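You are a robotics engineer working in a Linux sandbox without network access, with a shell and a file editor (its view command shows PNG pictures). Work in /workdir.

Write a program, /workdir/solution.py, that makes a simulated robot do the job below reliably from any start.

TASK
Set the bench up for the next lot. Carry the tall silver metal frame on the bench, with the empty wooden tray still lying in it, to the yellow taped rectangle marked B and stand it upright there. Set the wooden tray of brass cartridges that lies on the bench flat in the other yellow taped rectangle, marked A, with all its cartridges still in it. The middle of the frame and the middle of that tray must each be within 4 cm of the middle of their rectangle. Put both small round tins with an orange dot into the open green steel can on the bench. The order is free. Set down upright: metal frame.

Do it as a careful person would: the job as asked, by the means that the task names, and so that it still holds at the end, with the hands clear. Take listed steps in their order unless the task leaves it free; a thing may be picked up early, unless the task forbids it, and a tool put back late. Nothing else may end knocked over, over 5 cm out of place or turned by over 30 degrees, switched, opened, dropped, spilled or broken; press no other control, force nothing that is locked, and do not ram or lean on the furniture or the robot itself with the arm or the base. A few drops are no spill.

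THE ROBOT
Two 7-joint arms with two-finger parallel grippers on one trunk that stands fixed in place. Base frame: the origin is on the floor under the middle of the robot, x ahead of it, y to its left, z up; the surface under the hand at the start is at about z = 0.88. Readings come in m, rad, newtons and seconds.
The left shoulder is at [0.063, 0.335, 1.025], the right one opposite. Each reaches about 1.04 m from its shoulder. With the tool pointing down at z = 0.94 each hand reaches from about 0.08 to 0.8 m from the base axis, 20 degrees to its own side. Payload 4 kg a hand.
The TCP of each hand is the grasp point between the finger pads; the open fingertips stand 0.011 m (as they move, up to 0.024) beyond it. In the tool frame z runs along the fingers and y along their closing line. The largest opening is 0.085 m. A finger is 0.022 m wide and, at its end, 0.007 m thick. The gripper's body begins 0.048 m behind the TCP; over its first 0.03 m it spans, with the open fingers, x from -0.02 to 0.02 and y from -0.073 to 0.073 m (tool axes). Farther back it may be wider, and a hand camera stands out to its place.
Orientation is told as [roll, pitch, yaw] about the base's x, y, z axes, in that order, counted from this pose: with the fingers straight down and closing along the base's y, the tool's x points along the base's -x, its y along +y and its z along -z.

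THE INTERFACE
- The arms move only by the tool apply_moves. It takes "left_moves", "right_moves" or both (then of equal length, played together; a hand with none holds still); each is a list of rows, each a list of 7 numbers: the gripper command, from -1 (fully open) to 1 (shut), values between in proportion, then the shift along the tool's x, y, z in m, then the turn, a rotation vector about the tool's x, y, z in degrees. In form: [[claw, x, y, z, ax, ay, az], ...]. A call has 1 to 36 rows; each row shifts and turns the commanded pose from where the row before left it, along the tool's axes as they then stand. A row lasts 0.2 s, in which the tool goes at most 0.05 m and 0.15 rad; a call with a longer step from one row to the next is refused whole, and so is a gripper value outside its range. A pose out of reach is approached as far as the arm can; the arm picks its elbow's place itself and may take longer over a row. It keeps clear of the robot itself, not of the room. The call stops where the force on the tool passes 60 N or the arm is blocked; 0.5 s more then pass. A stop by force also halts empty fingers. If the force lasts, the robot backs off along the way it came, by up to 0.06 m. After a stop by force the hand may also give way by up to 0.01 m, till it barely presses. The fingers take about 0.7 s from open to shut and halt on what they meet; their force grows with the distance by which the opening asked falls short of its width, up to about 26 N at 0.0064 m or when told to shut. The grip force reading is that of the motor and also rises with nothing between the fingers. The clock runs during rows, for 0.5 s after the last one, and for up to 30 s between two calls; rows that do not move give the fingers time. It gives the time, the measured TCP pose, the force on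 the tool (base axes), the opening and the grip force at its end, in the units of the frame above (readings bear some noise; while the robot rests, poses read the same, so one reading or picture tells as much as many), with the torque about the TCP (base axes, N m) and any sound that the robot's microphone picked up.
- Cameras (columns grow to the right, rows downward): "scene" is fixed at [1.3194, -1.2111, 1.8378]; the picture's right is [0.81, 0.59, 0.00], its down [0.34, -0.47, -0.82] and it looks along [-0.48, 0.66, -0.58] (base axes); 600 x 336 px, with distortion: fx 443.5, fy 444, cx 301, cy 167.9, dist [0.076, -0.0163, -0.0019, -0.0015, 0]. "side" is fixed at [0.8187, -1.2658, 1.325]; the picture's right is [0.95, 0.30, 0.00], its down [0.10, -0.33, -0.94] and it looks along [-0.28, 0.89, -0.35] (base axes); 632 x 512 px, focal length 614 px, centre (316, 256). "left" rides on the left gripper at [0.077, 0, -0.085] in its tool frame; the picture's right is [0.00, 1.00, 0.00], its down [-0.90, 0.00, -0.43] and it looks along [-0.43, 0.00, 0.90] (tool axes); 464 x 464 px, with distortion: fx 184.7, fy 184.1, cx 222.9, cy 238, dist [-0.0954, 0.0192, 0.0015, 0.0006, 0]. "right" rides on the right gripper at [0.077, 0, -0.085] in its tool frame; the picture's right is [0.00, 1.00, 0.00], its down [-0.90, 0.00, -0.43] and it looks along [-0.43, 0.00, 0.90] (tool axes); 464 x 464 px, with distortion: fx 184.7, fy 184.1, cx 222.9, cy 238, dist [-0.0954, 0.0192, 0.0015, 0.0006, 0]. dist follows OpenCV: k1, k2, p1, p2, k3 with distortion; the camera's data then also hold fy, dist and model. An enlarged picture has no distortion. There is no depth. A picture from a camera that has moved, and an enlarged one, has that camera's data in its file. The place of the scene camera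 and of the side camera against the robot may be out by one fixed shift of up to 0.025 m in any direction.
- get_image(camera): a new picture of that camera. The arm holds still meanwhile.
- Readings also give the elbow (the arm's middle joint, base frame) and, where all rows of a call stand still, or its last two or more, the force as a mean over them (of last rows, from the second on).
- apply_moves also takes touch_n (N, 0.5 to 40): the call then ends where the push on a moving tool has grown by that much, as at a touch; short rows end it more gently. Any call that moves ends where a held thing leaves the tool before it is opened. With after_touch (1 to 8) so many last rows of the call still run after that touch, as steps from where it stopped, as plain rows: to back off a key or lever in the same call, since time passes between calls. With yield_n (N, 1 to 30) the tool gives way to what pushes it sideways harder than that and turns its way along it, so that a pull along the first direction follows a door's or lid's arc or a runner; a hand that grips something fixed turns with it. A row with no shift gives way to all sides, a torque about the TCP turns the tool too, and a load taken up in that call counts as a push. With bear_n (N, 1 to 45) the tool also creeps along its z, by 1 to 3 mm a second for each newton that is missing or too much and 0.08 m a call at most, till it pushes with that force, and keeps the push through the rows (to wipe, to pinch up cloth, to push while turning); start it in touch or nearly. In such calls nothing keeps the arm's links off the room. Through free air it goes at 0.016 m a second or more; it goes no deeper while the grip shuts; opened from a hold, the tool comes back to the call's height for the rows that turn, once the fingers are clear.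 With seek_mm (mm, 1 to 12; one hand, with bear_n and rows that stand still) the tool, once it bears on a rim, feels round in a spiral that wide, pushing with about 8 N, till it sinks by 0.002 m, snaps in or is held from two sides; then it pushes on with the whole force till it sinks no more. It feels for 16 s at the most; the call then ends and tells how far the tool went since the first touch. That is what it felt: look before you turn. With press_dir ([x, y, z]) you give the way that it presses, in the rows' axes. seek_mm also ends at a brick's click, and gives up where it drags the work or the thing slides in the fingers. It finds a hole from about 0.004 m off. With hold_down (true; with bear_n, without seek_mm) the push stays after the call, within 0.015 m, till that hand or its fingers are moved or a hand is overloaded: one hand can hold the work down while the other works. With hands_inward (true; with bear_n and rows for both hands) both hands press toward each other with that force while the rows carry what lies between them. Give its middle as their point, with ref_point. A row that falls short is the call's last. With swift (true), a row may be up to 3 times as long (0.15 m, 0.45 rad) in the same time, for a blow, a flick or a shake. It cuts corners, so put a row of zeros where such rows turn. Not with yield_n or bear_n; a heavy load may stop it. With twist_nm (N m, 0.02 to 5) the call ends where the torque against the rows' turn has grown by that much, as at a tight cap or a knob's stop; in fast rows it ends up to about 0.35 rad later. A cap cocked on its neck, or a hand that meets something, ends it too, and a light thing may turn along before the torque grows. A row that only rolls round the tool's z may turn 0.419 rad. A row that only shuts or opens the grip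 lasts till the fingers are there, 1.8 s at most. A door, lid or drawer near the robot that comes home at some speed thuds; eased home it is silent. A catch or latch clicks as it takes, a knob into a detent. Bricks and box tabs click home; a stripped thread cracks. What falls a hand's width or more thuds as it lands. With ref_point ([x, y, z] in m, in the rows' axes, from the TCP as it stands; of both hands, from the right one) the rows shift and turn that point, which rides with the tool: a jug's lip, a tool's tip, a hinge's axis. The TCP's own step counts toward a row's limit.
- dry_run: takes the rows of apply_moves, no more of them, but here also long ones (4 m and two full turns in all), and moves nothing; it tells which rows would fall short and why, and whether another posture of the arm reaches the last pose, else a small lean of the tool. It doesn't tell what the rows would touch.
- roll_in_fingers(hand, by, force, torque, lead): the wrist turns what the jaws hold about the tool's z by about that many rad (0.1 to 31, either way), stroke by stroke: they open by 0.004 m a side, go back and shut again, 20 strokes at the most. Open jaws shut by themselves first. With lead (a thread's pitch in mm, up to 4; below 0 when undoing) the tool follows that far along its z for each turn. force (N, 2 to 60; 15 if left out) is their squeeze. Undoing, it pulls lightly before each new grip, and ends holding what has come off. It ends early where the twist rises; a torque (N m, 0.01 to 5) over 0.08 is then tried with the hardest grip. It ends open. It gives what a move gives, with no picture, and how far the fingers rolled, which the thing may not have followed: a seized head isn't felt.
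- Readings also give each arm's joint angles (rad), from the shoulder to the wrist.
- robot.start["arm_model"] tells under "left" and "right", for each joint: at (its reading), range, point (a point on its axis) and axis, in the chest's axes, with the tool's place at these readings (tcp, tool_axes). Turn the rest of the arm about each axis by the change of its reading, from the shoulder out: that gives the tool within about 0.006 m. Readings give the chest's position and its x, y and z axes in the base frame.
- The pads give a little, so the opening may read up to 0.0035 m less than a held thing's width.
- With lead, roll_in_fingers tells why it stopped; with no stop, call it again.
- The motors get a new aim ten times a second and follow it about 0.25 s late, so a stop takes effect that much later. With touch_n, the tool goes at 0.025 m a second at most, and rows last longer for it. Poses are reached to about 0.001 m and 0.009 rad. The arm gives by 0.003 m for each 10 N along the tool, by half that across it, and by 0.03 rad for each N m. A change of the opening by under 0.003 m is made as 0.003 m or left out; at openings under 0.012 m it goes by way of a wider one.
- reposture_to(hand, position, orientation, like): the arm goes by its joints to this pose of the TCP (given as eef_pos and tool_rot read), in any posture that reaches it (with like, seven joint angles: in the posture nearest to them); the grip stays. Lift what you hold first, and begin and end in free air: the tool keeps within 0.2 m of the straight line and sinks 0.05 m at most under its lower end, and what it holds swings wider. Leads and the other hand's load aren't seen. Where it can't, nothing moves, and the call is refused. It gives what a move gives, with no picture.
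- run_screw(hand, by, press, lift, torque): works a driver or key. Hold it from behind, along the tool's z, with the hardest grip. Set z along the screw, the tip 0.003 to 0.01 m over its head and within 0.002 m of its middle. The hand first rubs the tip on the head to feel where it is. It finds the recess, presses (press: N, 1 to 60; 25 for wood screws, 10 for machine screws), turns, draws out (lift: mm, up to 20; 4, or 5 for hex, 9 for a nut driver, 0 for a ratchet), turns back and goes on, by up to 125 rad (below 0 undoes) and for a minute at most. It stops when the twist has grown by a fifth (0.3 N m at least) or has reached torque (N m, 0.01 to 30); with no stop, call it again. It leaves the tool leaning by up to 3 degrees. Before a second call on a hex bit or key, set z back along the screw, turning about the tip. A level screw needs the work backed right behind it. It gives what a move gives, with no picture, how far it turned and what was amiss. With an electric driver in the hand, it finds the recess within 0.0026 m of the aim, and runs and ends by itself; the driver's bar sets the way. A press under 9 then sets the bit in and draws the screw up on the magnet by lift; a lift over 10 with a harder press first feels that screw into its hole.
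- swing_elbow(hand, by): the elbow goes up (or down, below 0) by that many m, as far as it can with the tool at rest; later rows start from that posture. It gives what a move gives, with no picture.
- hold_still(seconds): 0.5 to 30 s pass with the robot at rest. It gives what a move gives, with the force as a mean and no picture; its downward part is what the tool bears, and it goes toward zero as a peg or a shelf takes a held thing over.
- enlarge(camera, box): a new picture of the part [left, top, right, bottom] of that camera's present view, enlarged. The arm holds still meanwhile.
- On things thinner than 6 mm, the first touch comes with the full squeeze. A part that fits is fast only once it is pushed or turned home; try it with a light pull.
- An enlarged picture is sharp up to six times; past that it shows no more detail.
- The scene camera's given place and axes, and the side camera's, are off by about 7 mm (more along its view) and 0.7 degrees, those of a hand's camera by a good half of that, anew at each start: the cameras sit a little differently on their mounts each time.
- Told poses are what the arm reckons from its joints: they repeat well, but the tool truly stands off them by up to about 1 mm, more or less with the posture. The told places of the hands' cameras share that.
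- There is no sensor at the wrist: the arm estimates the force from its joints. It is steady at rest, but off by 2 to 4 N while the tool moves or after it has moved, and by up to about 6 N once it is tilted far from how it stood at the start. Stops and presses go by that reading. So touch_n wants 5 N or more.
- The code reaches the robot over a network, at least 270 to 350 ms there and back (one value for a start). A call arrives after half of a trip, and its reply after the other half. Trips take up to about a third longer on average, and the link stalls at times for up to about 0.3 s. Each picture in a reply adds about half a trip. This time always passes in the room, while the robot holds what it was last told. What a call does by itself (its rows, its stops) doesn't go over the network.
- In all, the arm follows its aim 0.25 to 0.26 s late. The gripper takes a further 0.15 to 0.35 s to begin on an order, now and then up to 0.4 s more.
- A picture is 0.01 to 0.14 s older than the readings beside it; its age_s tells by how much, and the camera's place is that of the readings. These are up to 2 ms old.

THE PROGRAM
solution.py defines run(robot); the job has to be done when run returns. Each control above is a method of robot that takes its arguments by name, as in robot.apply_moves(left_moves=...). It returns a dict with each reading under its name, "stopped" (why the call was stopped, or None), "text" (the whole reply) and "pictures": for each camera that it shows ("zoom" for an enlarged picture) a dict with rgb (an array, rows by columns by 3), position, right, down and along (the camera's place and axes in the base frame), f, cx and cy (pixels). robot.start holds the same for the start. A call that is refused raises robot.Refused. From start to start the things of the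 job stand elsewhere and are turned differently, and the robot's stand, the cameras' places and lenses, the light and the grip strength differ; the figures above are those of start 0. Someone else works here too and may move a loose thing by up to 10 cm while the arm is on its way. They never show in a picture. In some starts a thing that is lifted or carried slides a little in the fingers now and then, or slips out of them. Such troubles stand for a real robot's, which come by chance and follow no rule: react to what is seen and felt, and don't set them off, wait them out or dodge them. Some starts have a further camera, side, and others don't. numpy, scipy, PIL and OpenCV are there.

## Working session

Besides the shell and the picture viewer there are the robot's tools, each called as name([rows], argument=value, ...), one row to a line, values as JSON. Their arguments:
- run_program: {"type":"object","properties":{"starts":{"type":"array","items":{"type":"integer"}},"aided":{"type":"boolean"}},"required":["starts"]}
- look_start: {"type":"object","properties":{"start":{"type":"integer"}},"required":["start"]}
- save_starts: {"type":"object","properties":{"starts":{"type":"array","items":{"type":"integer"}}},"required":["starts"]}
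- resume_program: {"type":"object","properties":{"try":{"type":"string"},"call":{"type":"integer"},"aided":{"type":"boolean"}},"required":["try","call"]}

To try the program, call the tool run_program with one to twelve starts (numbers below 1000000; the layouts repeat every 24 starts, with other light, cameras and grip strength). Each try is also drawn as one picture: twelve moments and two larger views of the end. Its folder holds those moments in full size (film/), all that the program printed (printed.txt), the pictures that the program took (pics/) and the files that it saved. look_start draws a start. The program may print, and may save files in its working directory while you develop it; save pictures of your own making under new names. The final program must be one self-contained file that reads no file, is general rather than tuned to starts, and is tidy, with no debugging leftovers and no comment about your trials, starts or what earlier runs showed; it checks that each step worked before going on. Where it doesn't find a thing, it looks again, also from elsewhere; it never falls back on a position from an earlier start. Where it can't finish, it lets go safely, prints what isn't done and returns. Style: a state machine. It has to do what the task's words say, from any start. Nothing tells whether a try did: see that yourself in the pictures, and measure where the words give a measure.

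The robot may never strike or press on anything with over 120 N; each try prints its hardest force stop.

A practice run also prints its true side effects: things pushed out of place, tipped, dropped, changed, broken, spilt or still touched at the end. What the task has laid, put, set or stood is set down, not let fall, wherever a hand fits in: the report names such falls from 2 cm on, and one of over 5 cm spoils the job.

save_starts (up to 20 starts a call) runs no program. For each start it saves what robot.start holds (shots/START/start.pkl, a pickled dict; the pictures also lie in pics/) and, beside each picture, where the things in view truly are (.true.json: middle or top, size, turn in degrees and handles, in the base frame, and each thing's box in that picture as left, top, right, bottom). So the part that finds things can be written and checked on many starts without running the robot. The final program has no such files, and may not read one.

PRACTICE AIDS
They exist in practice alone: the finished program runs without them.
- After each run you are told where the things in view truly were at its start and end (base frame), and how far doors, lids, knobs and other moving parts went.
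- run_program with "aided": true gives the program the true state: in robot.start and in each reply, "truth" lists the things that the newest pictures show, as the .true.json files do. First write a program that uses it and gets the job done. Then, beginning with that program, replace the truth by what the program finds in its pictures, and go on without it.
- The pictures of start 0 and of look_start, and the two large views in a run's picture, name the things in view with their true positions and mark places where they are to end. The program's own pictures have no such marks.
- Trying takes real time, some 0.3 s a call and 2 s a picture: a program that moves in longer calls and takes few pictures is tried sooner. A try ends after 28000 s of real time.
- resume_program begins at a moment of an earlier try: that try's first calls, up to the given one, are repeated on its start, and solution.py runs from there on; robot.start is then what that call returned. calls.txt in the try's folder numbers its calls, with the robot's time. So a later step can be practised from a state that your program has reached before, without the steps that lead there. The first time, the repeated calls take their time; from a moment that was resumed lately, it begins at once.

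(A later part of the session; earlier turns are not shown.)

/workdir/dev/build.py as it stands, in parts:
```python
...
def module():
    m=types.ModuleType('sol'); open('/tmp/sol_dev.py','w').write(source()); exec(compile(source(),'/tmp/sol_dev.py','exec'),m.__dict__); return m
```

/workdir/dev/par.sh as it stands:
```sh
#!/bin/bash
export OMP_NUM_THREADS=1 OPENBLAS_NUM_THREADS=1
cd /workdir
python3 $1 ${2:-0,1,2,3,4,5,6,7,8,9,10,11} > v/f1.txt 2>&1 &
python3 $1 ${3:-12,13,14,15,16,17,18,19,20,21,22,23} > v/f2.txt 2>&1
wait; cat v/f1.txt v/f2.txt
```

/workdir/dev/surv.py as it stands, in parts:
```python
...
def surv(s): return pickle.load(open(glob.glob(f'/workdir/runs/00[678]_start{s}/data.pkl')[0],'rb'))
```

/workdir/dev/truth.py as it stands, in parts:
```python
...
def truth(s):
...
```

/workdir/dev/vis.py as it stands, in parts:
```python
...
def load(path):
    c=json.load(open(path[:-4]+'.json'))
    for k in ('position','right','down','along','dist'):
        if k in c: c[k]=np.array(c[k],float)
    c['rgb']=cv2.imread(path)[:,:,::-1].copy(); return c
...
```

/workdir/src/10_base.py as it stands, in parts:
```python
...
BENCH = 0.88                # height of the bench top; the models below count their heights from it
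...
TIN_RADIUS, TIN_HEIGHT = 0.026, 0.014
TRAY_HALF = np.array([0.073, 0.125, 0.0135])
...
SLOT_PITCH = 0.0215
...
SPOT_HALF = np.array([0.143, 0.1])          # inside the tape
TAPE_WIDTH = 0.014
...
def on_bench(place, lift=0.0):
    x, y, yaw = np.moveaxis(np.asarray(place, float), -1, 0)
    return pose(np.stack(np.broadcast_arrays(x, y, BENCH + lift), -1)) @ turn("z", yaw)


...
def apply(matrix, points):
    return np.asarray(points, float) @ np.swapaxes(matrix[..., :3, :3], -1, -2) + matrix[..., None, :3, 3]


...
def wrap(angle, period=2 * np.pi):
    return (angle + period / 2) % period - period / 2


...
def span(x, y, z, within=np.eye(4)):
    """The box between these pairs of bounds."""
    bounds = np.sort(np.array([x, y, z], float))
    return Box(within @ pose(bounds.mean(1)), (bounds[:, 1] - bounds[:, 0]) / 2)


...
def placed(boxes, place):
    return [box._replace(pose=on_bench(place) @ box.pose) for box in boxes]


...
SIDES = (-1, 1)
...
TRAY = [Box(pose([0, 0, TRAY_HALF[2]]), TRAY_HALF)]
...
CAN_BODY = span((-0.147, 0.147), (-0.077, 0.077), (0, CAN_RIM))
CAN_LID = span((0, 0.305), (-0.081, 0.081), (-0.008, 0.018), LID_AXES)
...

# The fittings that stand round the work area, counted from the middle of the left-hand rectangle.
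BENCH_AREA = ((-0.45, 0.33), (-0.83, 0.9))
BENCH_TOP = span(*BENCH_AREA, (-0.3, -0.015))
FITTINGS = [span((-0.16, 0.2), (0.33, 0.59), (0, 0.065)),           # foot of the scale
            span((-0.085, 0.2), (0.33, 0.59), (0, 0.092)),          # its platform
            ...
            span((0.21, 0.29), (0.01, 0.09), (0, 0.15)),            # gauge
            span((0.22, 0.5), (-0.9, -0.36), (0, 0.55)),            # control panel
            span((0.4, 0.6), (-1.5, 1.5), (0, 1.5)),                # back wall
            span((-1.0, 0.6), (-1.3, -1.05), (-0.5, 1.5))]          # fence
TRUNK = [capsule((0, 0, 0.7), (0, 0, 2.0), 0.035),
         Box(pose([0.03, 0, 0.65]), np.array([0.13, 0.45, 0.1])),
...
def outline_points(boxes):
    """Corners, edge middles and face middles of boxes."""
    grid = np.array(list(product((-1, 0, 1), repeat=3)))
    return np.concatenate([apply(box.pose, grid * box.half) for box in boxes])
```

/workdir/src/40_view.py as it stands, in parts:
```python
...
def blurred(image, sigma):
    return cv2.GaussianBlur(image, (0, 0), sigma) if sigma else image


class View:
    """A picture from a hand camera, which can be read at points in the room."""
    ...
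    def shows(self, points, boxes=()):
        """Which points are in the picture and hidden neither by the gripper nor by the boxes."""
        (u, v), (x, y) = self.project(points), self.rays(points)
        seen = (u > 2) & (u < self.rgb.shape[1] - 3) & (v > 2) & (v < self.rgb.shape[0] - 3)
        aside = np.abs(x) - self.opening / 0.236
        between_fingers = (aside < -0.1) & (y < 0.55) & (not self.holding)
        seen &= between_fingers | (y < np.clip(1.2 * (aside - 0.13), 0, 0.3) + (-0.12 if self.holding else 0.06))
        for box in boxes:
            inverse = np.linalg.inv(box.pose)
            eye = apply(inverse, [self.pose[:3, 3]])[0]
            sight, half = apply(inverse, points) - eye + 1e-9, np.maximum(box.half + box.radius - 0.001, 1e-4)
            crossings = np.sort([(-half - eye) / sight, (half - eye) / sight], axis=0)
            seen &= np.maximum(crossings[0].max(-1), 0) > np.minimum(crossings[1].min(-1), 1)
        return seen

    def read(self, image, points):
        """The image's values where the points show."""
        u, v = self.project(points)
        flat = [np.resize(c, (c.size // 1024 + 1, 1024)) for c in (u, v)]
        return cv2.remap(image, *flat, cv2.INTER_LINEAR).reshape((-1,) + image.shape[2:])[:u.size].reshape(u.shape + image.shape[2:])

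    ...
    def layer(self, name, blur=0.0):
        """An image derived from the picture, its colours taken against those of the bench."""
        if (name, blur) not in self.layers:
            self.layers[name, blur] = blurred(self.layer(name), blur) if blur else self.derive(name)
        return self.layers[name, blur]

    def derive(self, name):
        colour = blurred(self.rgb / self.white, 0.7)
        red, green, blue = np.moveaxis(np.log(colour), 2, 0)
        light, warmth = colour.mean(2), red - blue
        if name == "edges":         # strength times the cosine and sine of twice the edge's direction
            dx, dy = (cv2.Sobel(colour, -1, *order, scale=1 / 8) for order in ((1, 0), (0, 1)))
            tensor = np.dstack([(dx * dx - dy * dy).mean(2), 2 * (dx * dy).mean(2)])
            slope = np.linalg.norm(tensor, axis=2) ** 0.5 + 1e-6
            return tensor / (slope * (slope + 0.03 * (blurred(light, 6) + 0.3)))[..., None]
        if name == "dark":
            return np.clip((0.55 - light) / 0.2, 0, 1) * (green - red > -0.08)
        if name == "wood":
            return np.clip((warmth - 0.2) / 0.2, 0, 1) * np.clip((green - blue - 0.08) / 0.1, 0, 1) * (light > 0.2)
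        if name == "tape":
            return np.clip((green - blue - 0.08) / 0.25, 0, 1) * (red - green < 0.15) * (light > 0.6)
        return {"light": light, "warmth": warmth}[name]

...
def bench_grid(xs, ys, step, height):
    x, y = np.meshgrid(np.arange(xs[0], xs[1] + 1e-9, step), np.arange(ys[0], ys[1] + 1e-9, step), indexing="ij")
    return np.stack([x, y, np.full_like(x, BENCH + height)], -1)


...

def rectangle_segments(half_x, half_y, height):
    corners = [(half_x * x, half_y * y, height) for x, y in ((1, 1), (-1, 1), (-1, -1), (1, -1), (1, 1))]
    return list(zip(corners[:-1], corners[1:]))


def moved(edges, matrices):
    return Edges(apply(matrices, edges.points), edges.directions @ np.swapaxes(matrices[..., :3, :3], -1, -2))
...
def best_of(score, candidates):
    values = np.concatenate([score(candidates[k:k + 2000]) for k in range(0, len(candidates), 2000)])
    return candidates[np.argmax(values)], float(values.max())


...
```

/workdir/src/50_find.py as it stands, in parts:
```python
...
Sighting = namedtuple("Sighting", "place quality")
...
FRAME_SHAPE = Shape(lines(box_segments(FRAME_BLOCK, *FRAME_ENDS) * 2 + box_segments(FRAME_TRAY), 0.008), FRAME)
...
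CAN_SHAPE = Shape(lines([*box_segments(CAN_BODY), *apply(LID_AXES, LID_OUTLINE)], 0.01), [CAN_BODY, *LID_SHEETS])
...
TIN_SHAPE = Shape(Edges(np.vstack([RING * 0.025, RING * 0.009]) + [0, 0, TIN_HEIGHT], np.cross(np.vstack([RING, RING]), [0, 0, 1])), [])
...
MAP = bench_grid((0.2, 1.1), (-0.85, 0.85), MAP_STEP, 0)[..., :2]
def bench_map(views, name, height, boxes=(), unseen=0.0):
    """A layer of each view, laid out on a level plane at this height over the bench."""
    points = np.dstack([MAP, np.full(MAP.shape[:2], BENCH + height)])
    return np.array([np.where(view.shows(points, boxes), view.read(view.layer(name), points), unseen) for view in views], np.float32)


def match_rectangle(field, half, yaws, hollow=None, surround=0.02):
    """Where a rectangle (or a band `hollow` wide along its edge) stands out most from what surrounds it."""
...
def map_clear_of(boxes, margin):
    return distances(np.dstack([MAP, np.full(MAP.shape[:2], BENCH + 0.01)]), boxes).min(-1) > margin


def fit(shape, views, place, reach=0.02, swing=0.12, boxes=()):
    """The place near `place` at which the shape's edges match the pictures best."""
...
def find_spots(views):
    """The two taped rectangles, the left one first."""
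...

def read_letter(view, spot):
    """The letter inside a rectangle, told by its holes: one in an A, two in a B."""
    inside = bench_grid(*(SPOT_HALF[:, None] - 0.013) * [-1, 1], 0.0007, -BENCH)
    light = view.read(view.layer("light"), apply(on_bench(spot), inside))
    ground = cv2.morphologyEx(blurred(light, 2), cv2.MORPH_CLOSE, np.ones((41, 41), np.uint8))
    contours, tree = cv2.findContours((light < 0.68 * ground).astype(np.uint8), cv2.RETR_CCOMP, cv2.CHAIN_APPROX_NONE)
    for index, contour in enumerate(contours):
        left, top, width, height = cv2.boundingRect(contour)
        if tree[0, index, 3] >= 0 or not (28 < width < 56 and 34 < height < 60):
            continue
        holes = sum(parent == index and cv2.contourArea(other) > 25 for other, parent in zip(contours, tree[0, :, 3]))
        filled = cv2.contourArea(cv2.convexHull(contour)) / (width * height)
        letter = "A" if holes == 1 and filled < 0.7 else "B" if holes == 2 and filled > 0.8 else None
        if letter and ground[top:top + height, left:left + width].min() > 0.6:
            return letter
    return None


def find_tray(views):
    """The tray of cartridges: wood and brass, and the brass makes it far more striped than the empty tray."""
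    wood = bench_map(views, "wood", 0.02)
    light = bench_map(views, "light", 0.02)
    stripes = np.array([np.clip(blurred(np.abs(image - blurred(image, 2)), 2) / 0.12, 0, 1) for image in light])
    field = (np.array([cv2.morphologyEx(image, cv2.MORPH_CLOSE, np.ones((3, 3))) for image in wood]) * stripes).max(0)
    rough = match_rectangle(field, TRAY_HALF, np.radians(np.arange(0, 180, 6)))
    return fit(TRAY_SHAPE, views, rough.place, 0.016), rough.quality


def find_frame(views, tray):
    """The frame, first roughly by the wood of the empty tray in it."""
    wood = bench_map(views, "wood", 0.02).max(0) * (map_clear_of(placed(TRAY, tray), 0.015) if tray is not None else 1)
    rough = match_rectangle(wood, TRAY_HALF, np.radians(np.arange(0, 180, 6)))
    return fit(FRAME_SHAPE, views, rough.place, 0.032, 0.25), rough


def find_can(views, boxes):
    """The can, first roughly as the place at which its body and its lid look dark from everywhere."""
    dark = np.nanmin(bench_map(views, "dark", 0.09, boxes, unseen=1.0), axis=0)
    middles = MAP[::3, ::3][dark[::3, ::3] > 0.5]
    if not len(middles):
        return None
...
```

View /workdir/v/a.png

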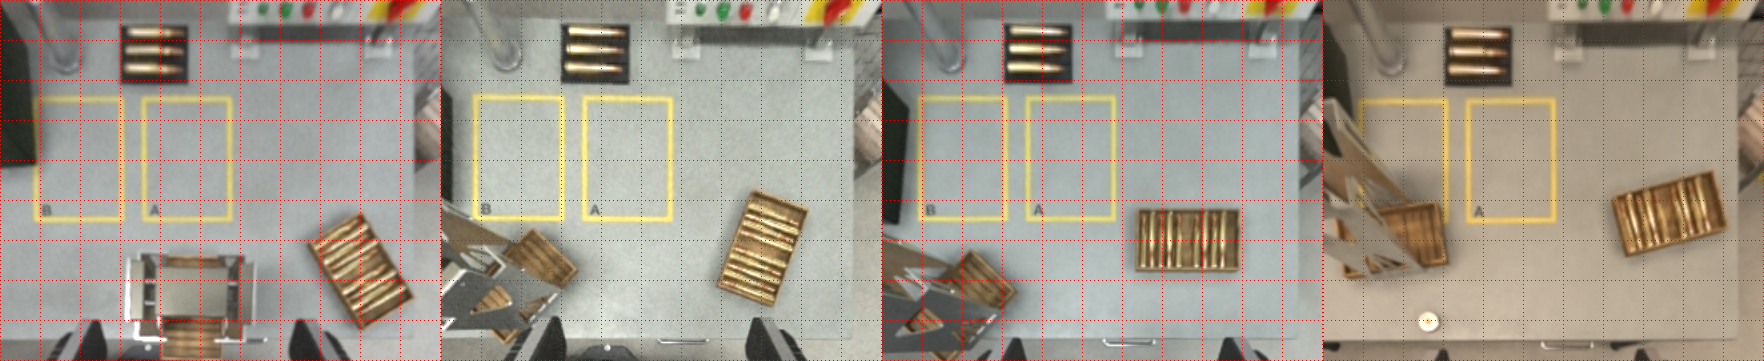

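```bash
cd /workdir; mkdir -p old; cp -r src old/src_ctx2; cp solution.py old/e4_solution.py
git init -q . 2>/dev/null; printf 'runs/\nshots/\nv/\npics/\nstart0/\nold/\n*.pkl\n' > .gitignore
mv src/40_view.py src/30_view.py; mv src/50_find.py src/40_find.py; mv src/25_handling.py src/50_handling.py; mv src/30_plan.py src/55_entry.py
python3 - <<'E'
import re
def sub(f,a,b):
    s=open(f).read(); assert s.count(a)==1,(f,a,s.count(a)); open(f,'w').write(s.replace(a,b))
f='src/10_base.py'
sub(f,'''# The fittings that stand round the work area, counted from the middle of the left-hand rectangle.
BENCH_AREA = ((-0.45, 0.33), (-0.83, 0.9))
BENCH_TOP = span(*BENCH_AREA, (-0.3, -0.015))
''','''# The bench and the fittings round the work area, counted from the middle of the left-hand rectangle.
BENCH_AREA = span((-0.45, 0.33), (-0.83, 0.9), (-1, 1))
''')
sub(f,'''            span((0.22, 0.5), (-0.9, -0.36), (0, 0.55)),            # control panel
''','''            span((0.19, 0.34), (-0.27, -0.1), (0, 0.025)),          # mat with samples
            span((0.22, 0.5), (-0.9, -0.36), (0, 0.55)),            # control panel
''')
sub(f,'''TRUNK = [capsule''','''BENCH_SLAB = span((0.28, 1.3), (-1.0, 1.1), (BENCH - 0.3, BENCH))
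TRUNK = [capsule''')
f='src/30_view.py'
sub(f,'''def rectangle_segments(half_x, half_y, height):
    corners = [(half_x * x, half_y * y, height) for x, y in ((1, 1), (-1, 1), (-1, -1), (1, -1), (1, 1))]
    return list(zip(corners[:-1], corners[1:]))


''','')
sub(f,'(-0.12 if self.holding else 0.06)','(-0.04 if self.holding else 0.06)')
f='src/40_find.py'
s=open(f).read()
s=s[:s.index('def read_letter')]+'''def read_letter(view, spot):
    """The letter inside a rectangle, told by its holes: one in an A, two in a B."""
    inside = bench_grid(*(SPOT_HALF[:, None] + TAPE_WIDTH) * [-1, 1], 0.0006, -BENCH)
    light = view.read(view.layer("light"), apply(on_bench(spot), inside))
    ground = cv2.morphologyEx(blurred(light, 2), cv2.MORPH_CLOSE, np.ones((45, 45), np.uint8))
    ground = np.minimum(ground, cv2.medianBlur(np.uint8(np.clip(100 * ground, 0, 255)), 91) / 100)
    for threshold in (0.65, 0.75, 0.55):
        contours, tree = cv2.findContours(np.uint8(light < threshold * ground), cv2.RETR_CCOMP, cv2.CHAIN_APPROX_NONE)
        for index, contour in enumerate(contours):
            left, top, width, height = cv2.boundingRect(contour)
            if not (28 < width < 52 and 34 < height < 54 and ground[top:top + height, left:left + width].min() > 0.6):
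                continue
            holes = sum(parent == index and cv2.contourArea(other) > 20 for other, parent in zip(contours, tree[0, :, 3]))
            filled = cv2.contourArea(cv2.convexHull(contour)) / (width * height)
            if holes == 1 and filled < 0.7:
                return "A"
            if holes == 2 and filled > 0.78:
                return "B"
    return None


def find_tray(views):
    """The tray of cartridges, roughly: wood and brass, and the brass makes it far more striped than the empty tray."""
    wood = [cv2.morphologyEx(image, cv2.MORPH_CLOSE, np.ones((3, 3))) for image in bench_map(views, "wood", 0.02)]
    stripes = [np.clip(blurred(np.abs(image - blurred(image, 2)), 2) / 0.12, 0, 1) for image in bench_map(views, "light", 0.02)]
    return match_rectangle(np.multiply(wood, stripes).max(0), TRAY_HALF, np.radians(np.arange(0, 180, 6)))


def bullet_bias(views, tray):
    """Above zero if the copper bullets of the even slots point to the tray's -x, below zero if to its +x."""
    slots = np.array([-4, -3, -2, -1, 1, 2, 3, 4])
    points = np.array([[[(end * x, slot * SLOT_PITCH + y, 0.019) for x in (0.036, 0.042, 0.048, 0.054) for y in (-0.002, 0, 0.002)]
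                        for end in SIDES] for slot in slots])
    points = apply(on_bench(tray), points)
    bias = 0.0
    for view in views:
        copper = view.read(view.layer("copper"), points).mean(2)
        bias += ((copper[:, 0] - copper[:, 1]) * np.where(slots % 2, 1, -1) * view.shows(points).all((1, 2))).mean()
    return float(bias)


def find_frame(views, tray):
    """The frame, first roughly by the wood of the empty tray in it."""
    wood = bench_map(views, "wood", 0.02).max(0) * map_clear_of(placed(TRAY, tray), 0.015)
    rough = match_rectangle(wood, TRAY_HALF, np.radians(np.arange(0, 180, 6)))
    return fit(FRAME_SHAPE, views, rough.place, 0.032, 0.25)


def find_can(views, boxes):
    """The can, first roughly as the place at which its body and its lid look dark from everywhere."""
    dark = bench_map(views, "dark", 0.09, boxes, unseen=1.0).min(0)
    middles = MAP[::3, ::3][dark[::3, ::3] > 0.5]
    if not len(middles):
        return Sighting(None, 0.0)
    inside = outline_points([box._replace(half=np.maximum(box.half - 0.012, 0)) for box in (CAN_BODY, CAN_LID)])

    def darkness(places):
        points = apply(on_bench(places), inside)
        return sum(np.where(view.shows(points, boxes), view.read(view.layer("dark", 1.5), points), 0.75).mean(-1) for view in views)

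    yaws = [end + skew for end in (0, np.pi) for skew in np.radians(np.arange(-42, 43, 6))]
    rough, _ = best_of(darkness, np.array([(*middle, yaw) for middle in middles for yaw in yaws]))
    return fit(CAN_SHAPE, views, rough, 0.036, 0.14, boxes)


def find_dots(views, middle, reach, boxes=()):
    """Places with an orange dot in a grey disc of a tin's size, the clearest first."""
    step = 0.002
    points = bench_grid(*(middle[k] + np.multiply(SIDES, reach[k] + 0.03) for k in (0, 1)), step, TIN_HEIGHT)
    offsets = np.stack(np.meshgrid(*[np.arange(-12, 13) * step] * 2, indexing="ij"), -1)
    radius, sector = np.linalg.norm(offsets, axis=2), (np.arctan2(offsets[..., 1], offsets[..., 0]) // (np.pi / 3)) % 6

    def mean_over(image, mask):
        return cv2.filter2D(image, -1, mask / mask.sum())

    response = np.zeros(points.shape[:2], np.float32)
    for view in views:
        warmth = view.read(view.layer("warmth"), points)
        round_it = np.array([mean_over(warmth, (radius > 0.015) & (radius < 0.023) & (sector == k)) for k in range(6)])
        contrast = mean_over(warmth, radius < 0.007) - round_it.max(0) - np.maximum(round_it.mean(0) - 0.08, 0)
        response = np.maximum(response, contrast * view.shows(points, boxes))
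    peaks = (response == cv2.dilate(response, np.ones((31, 31)))) & (response > 0.08)
    found = [Sighting(np.array([*points[cell][:2], 0]), float(response[cell])) for cell in zip(*np.nonzero(peaks))]
    return sorted(found, key=lambda sighting: -sighting.quality)


def find_tins(views, middle, reach, boxes=()):
    """The tins with an orange dot in a close or an enlarged view."""
    dots = [dot for dot in find_dots(views, middle, reach, boxes) if dot.quality > 0.2]
    tins = [fit(TIN_SHAPE, views, dot.place, 0.008, 0, boxes) for dot in dots[:4]]
    return [tin for tin in tins if tin.quality > 0.4]
'''
open(f,'w').write(s)
sub('src/30_view.py','return {"light": light, "warmth": warmth}[name]','return {"light": light, "warmth": warmth, "copper": red - 2 * green + blue}[name]')
E
cat > dev/t_side.py <<'E'
import sys,time; sys.path.insert(0,'/workdir/dev')
from build import module; from truth import *; from feas import canpose
m=module(); M=pickle.load(open('/workdir/dev/mounts.pkl','rb'))
def pl(p): return np.array([p[0],p[1],np.radians(p[2]) if len(p)>2 else 0])
for s in map(int,sys.argv[1].split(',')):
    d=surv(s); t=truth(s); t0=time.time()
    V=[m.View(d['views'][k][1],M[s,h],0.085) for k,h in enumerate(('left','right'))]
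    Z=[m.View(d['views'][3+k][1],M[s,h],0.085,V[k].white) for k,h in enumerate(('left','right'))]
    sp=m.find_spots(V); r=m.find_tray(V); tr=m.fit(m.TRAY_SHAPE,V[1:],r.place,0.016,0.1).place
    tr[2]=pl(t['tray'])[2]+m.wrap(tr[2]-pl(t['tray'])[2],np.pi)
    print(s,'rough %.2f bias %.3f'%(r.quality,m.bullet_bias(V[1:],tr)),[m.read_letter(z,p) for z in Z for p in sp],'%.0fs'%(time.time()-t0))
E
dev/par.sh dev/t_side.py
```

```text
0 rough 0.80 bias 0.066 ['B', 'A', 'B', 'A'] 0s
1 rough 0.62 bias -0.004 ['B', None, None, 'A'] 0s
2 rough 0.75 bias 0.008 ['B', 'A', 'B', 'A'] 0s
3 rough 0.74 bias 0.008 ['B', None, None, 'A'] 0s
4 rough 0.70 bias -0.002 ['B', None, None, 'A'] 0s
5 rough 0.71 bias 0.077 ['B', None, 'B', 'A'] 0s
6 rough 0.66 bias 0.048 ['B', None, None, 'A'] 0s
7 rough 0.79 bias 0.001 ['B', None, 'B', 'A'] 0s
8 rough 0.74 bias 0.011 ['B', 'A', 'B', None] 0s
9 rough 0.47 bias -0.004 ['B', 'A', 'B', None] 0s
10 rough 0.76 bias 0.088 ['B', 'A', 'B', None] 0s
11 rough 0.66 bias 0.067 ['B', None, None, 'A'] 0s
12 rough 0.55 bias 0.026 [None, 'A', None, None] 0s
13 rough 0.68 bias 0.117 ['B', 'A', 'B', 'A'] 0s
14 rough 0.71 bias 0.023 ['B', 'A', 'B', 'A'] 0s
15 rough 0.56 bias 0.004 ['B', 'A', 'B', None] 0s
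16 rough 0.77 bias 0.018 [None, 'A', 'B', 'A'] 0s
17 rough 0.57 bias 0.049 ['B', 'A', 'B', None] 0s
18 rough 0.64 bias 0.109 [None, None, None, 'A'] 0s
19 rough 0.68 bias 0.099 ['B', None, None, 'A'] 0s
20 rough 0.66 bias 0.099 [None, None, None, 'A'] 0s
21 rough 0.60 bias 0.062 ['B', 'A', None, 'A'] 0s
22 rough 0.78 bias 0.041 ['B', 'A', 'B', 'A'] 0s
23 rough 0.80 bias 0.076 ['B', None, 'B', None] 0s
```

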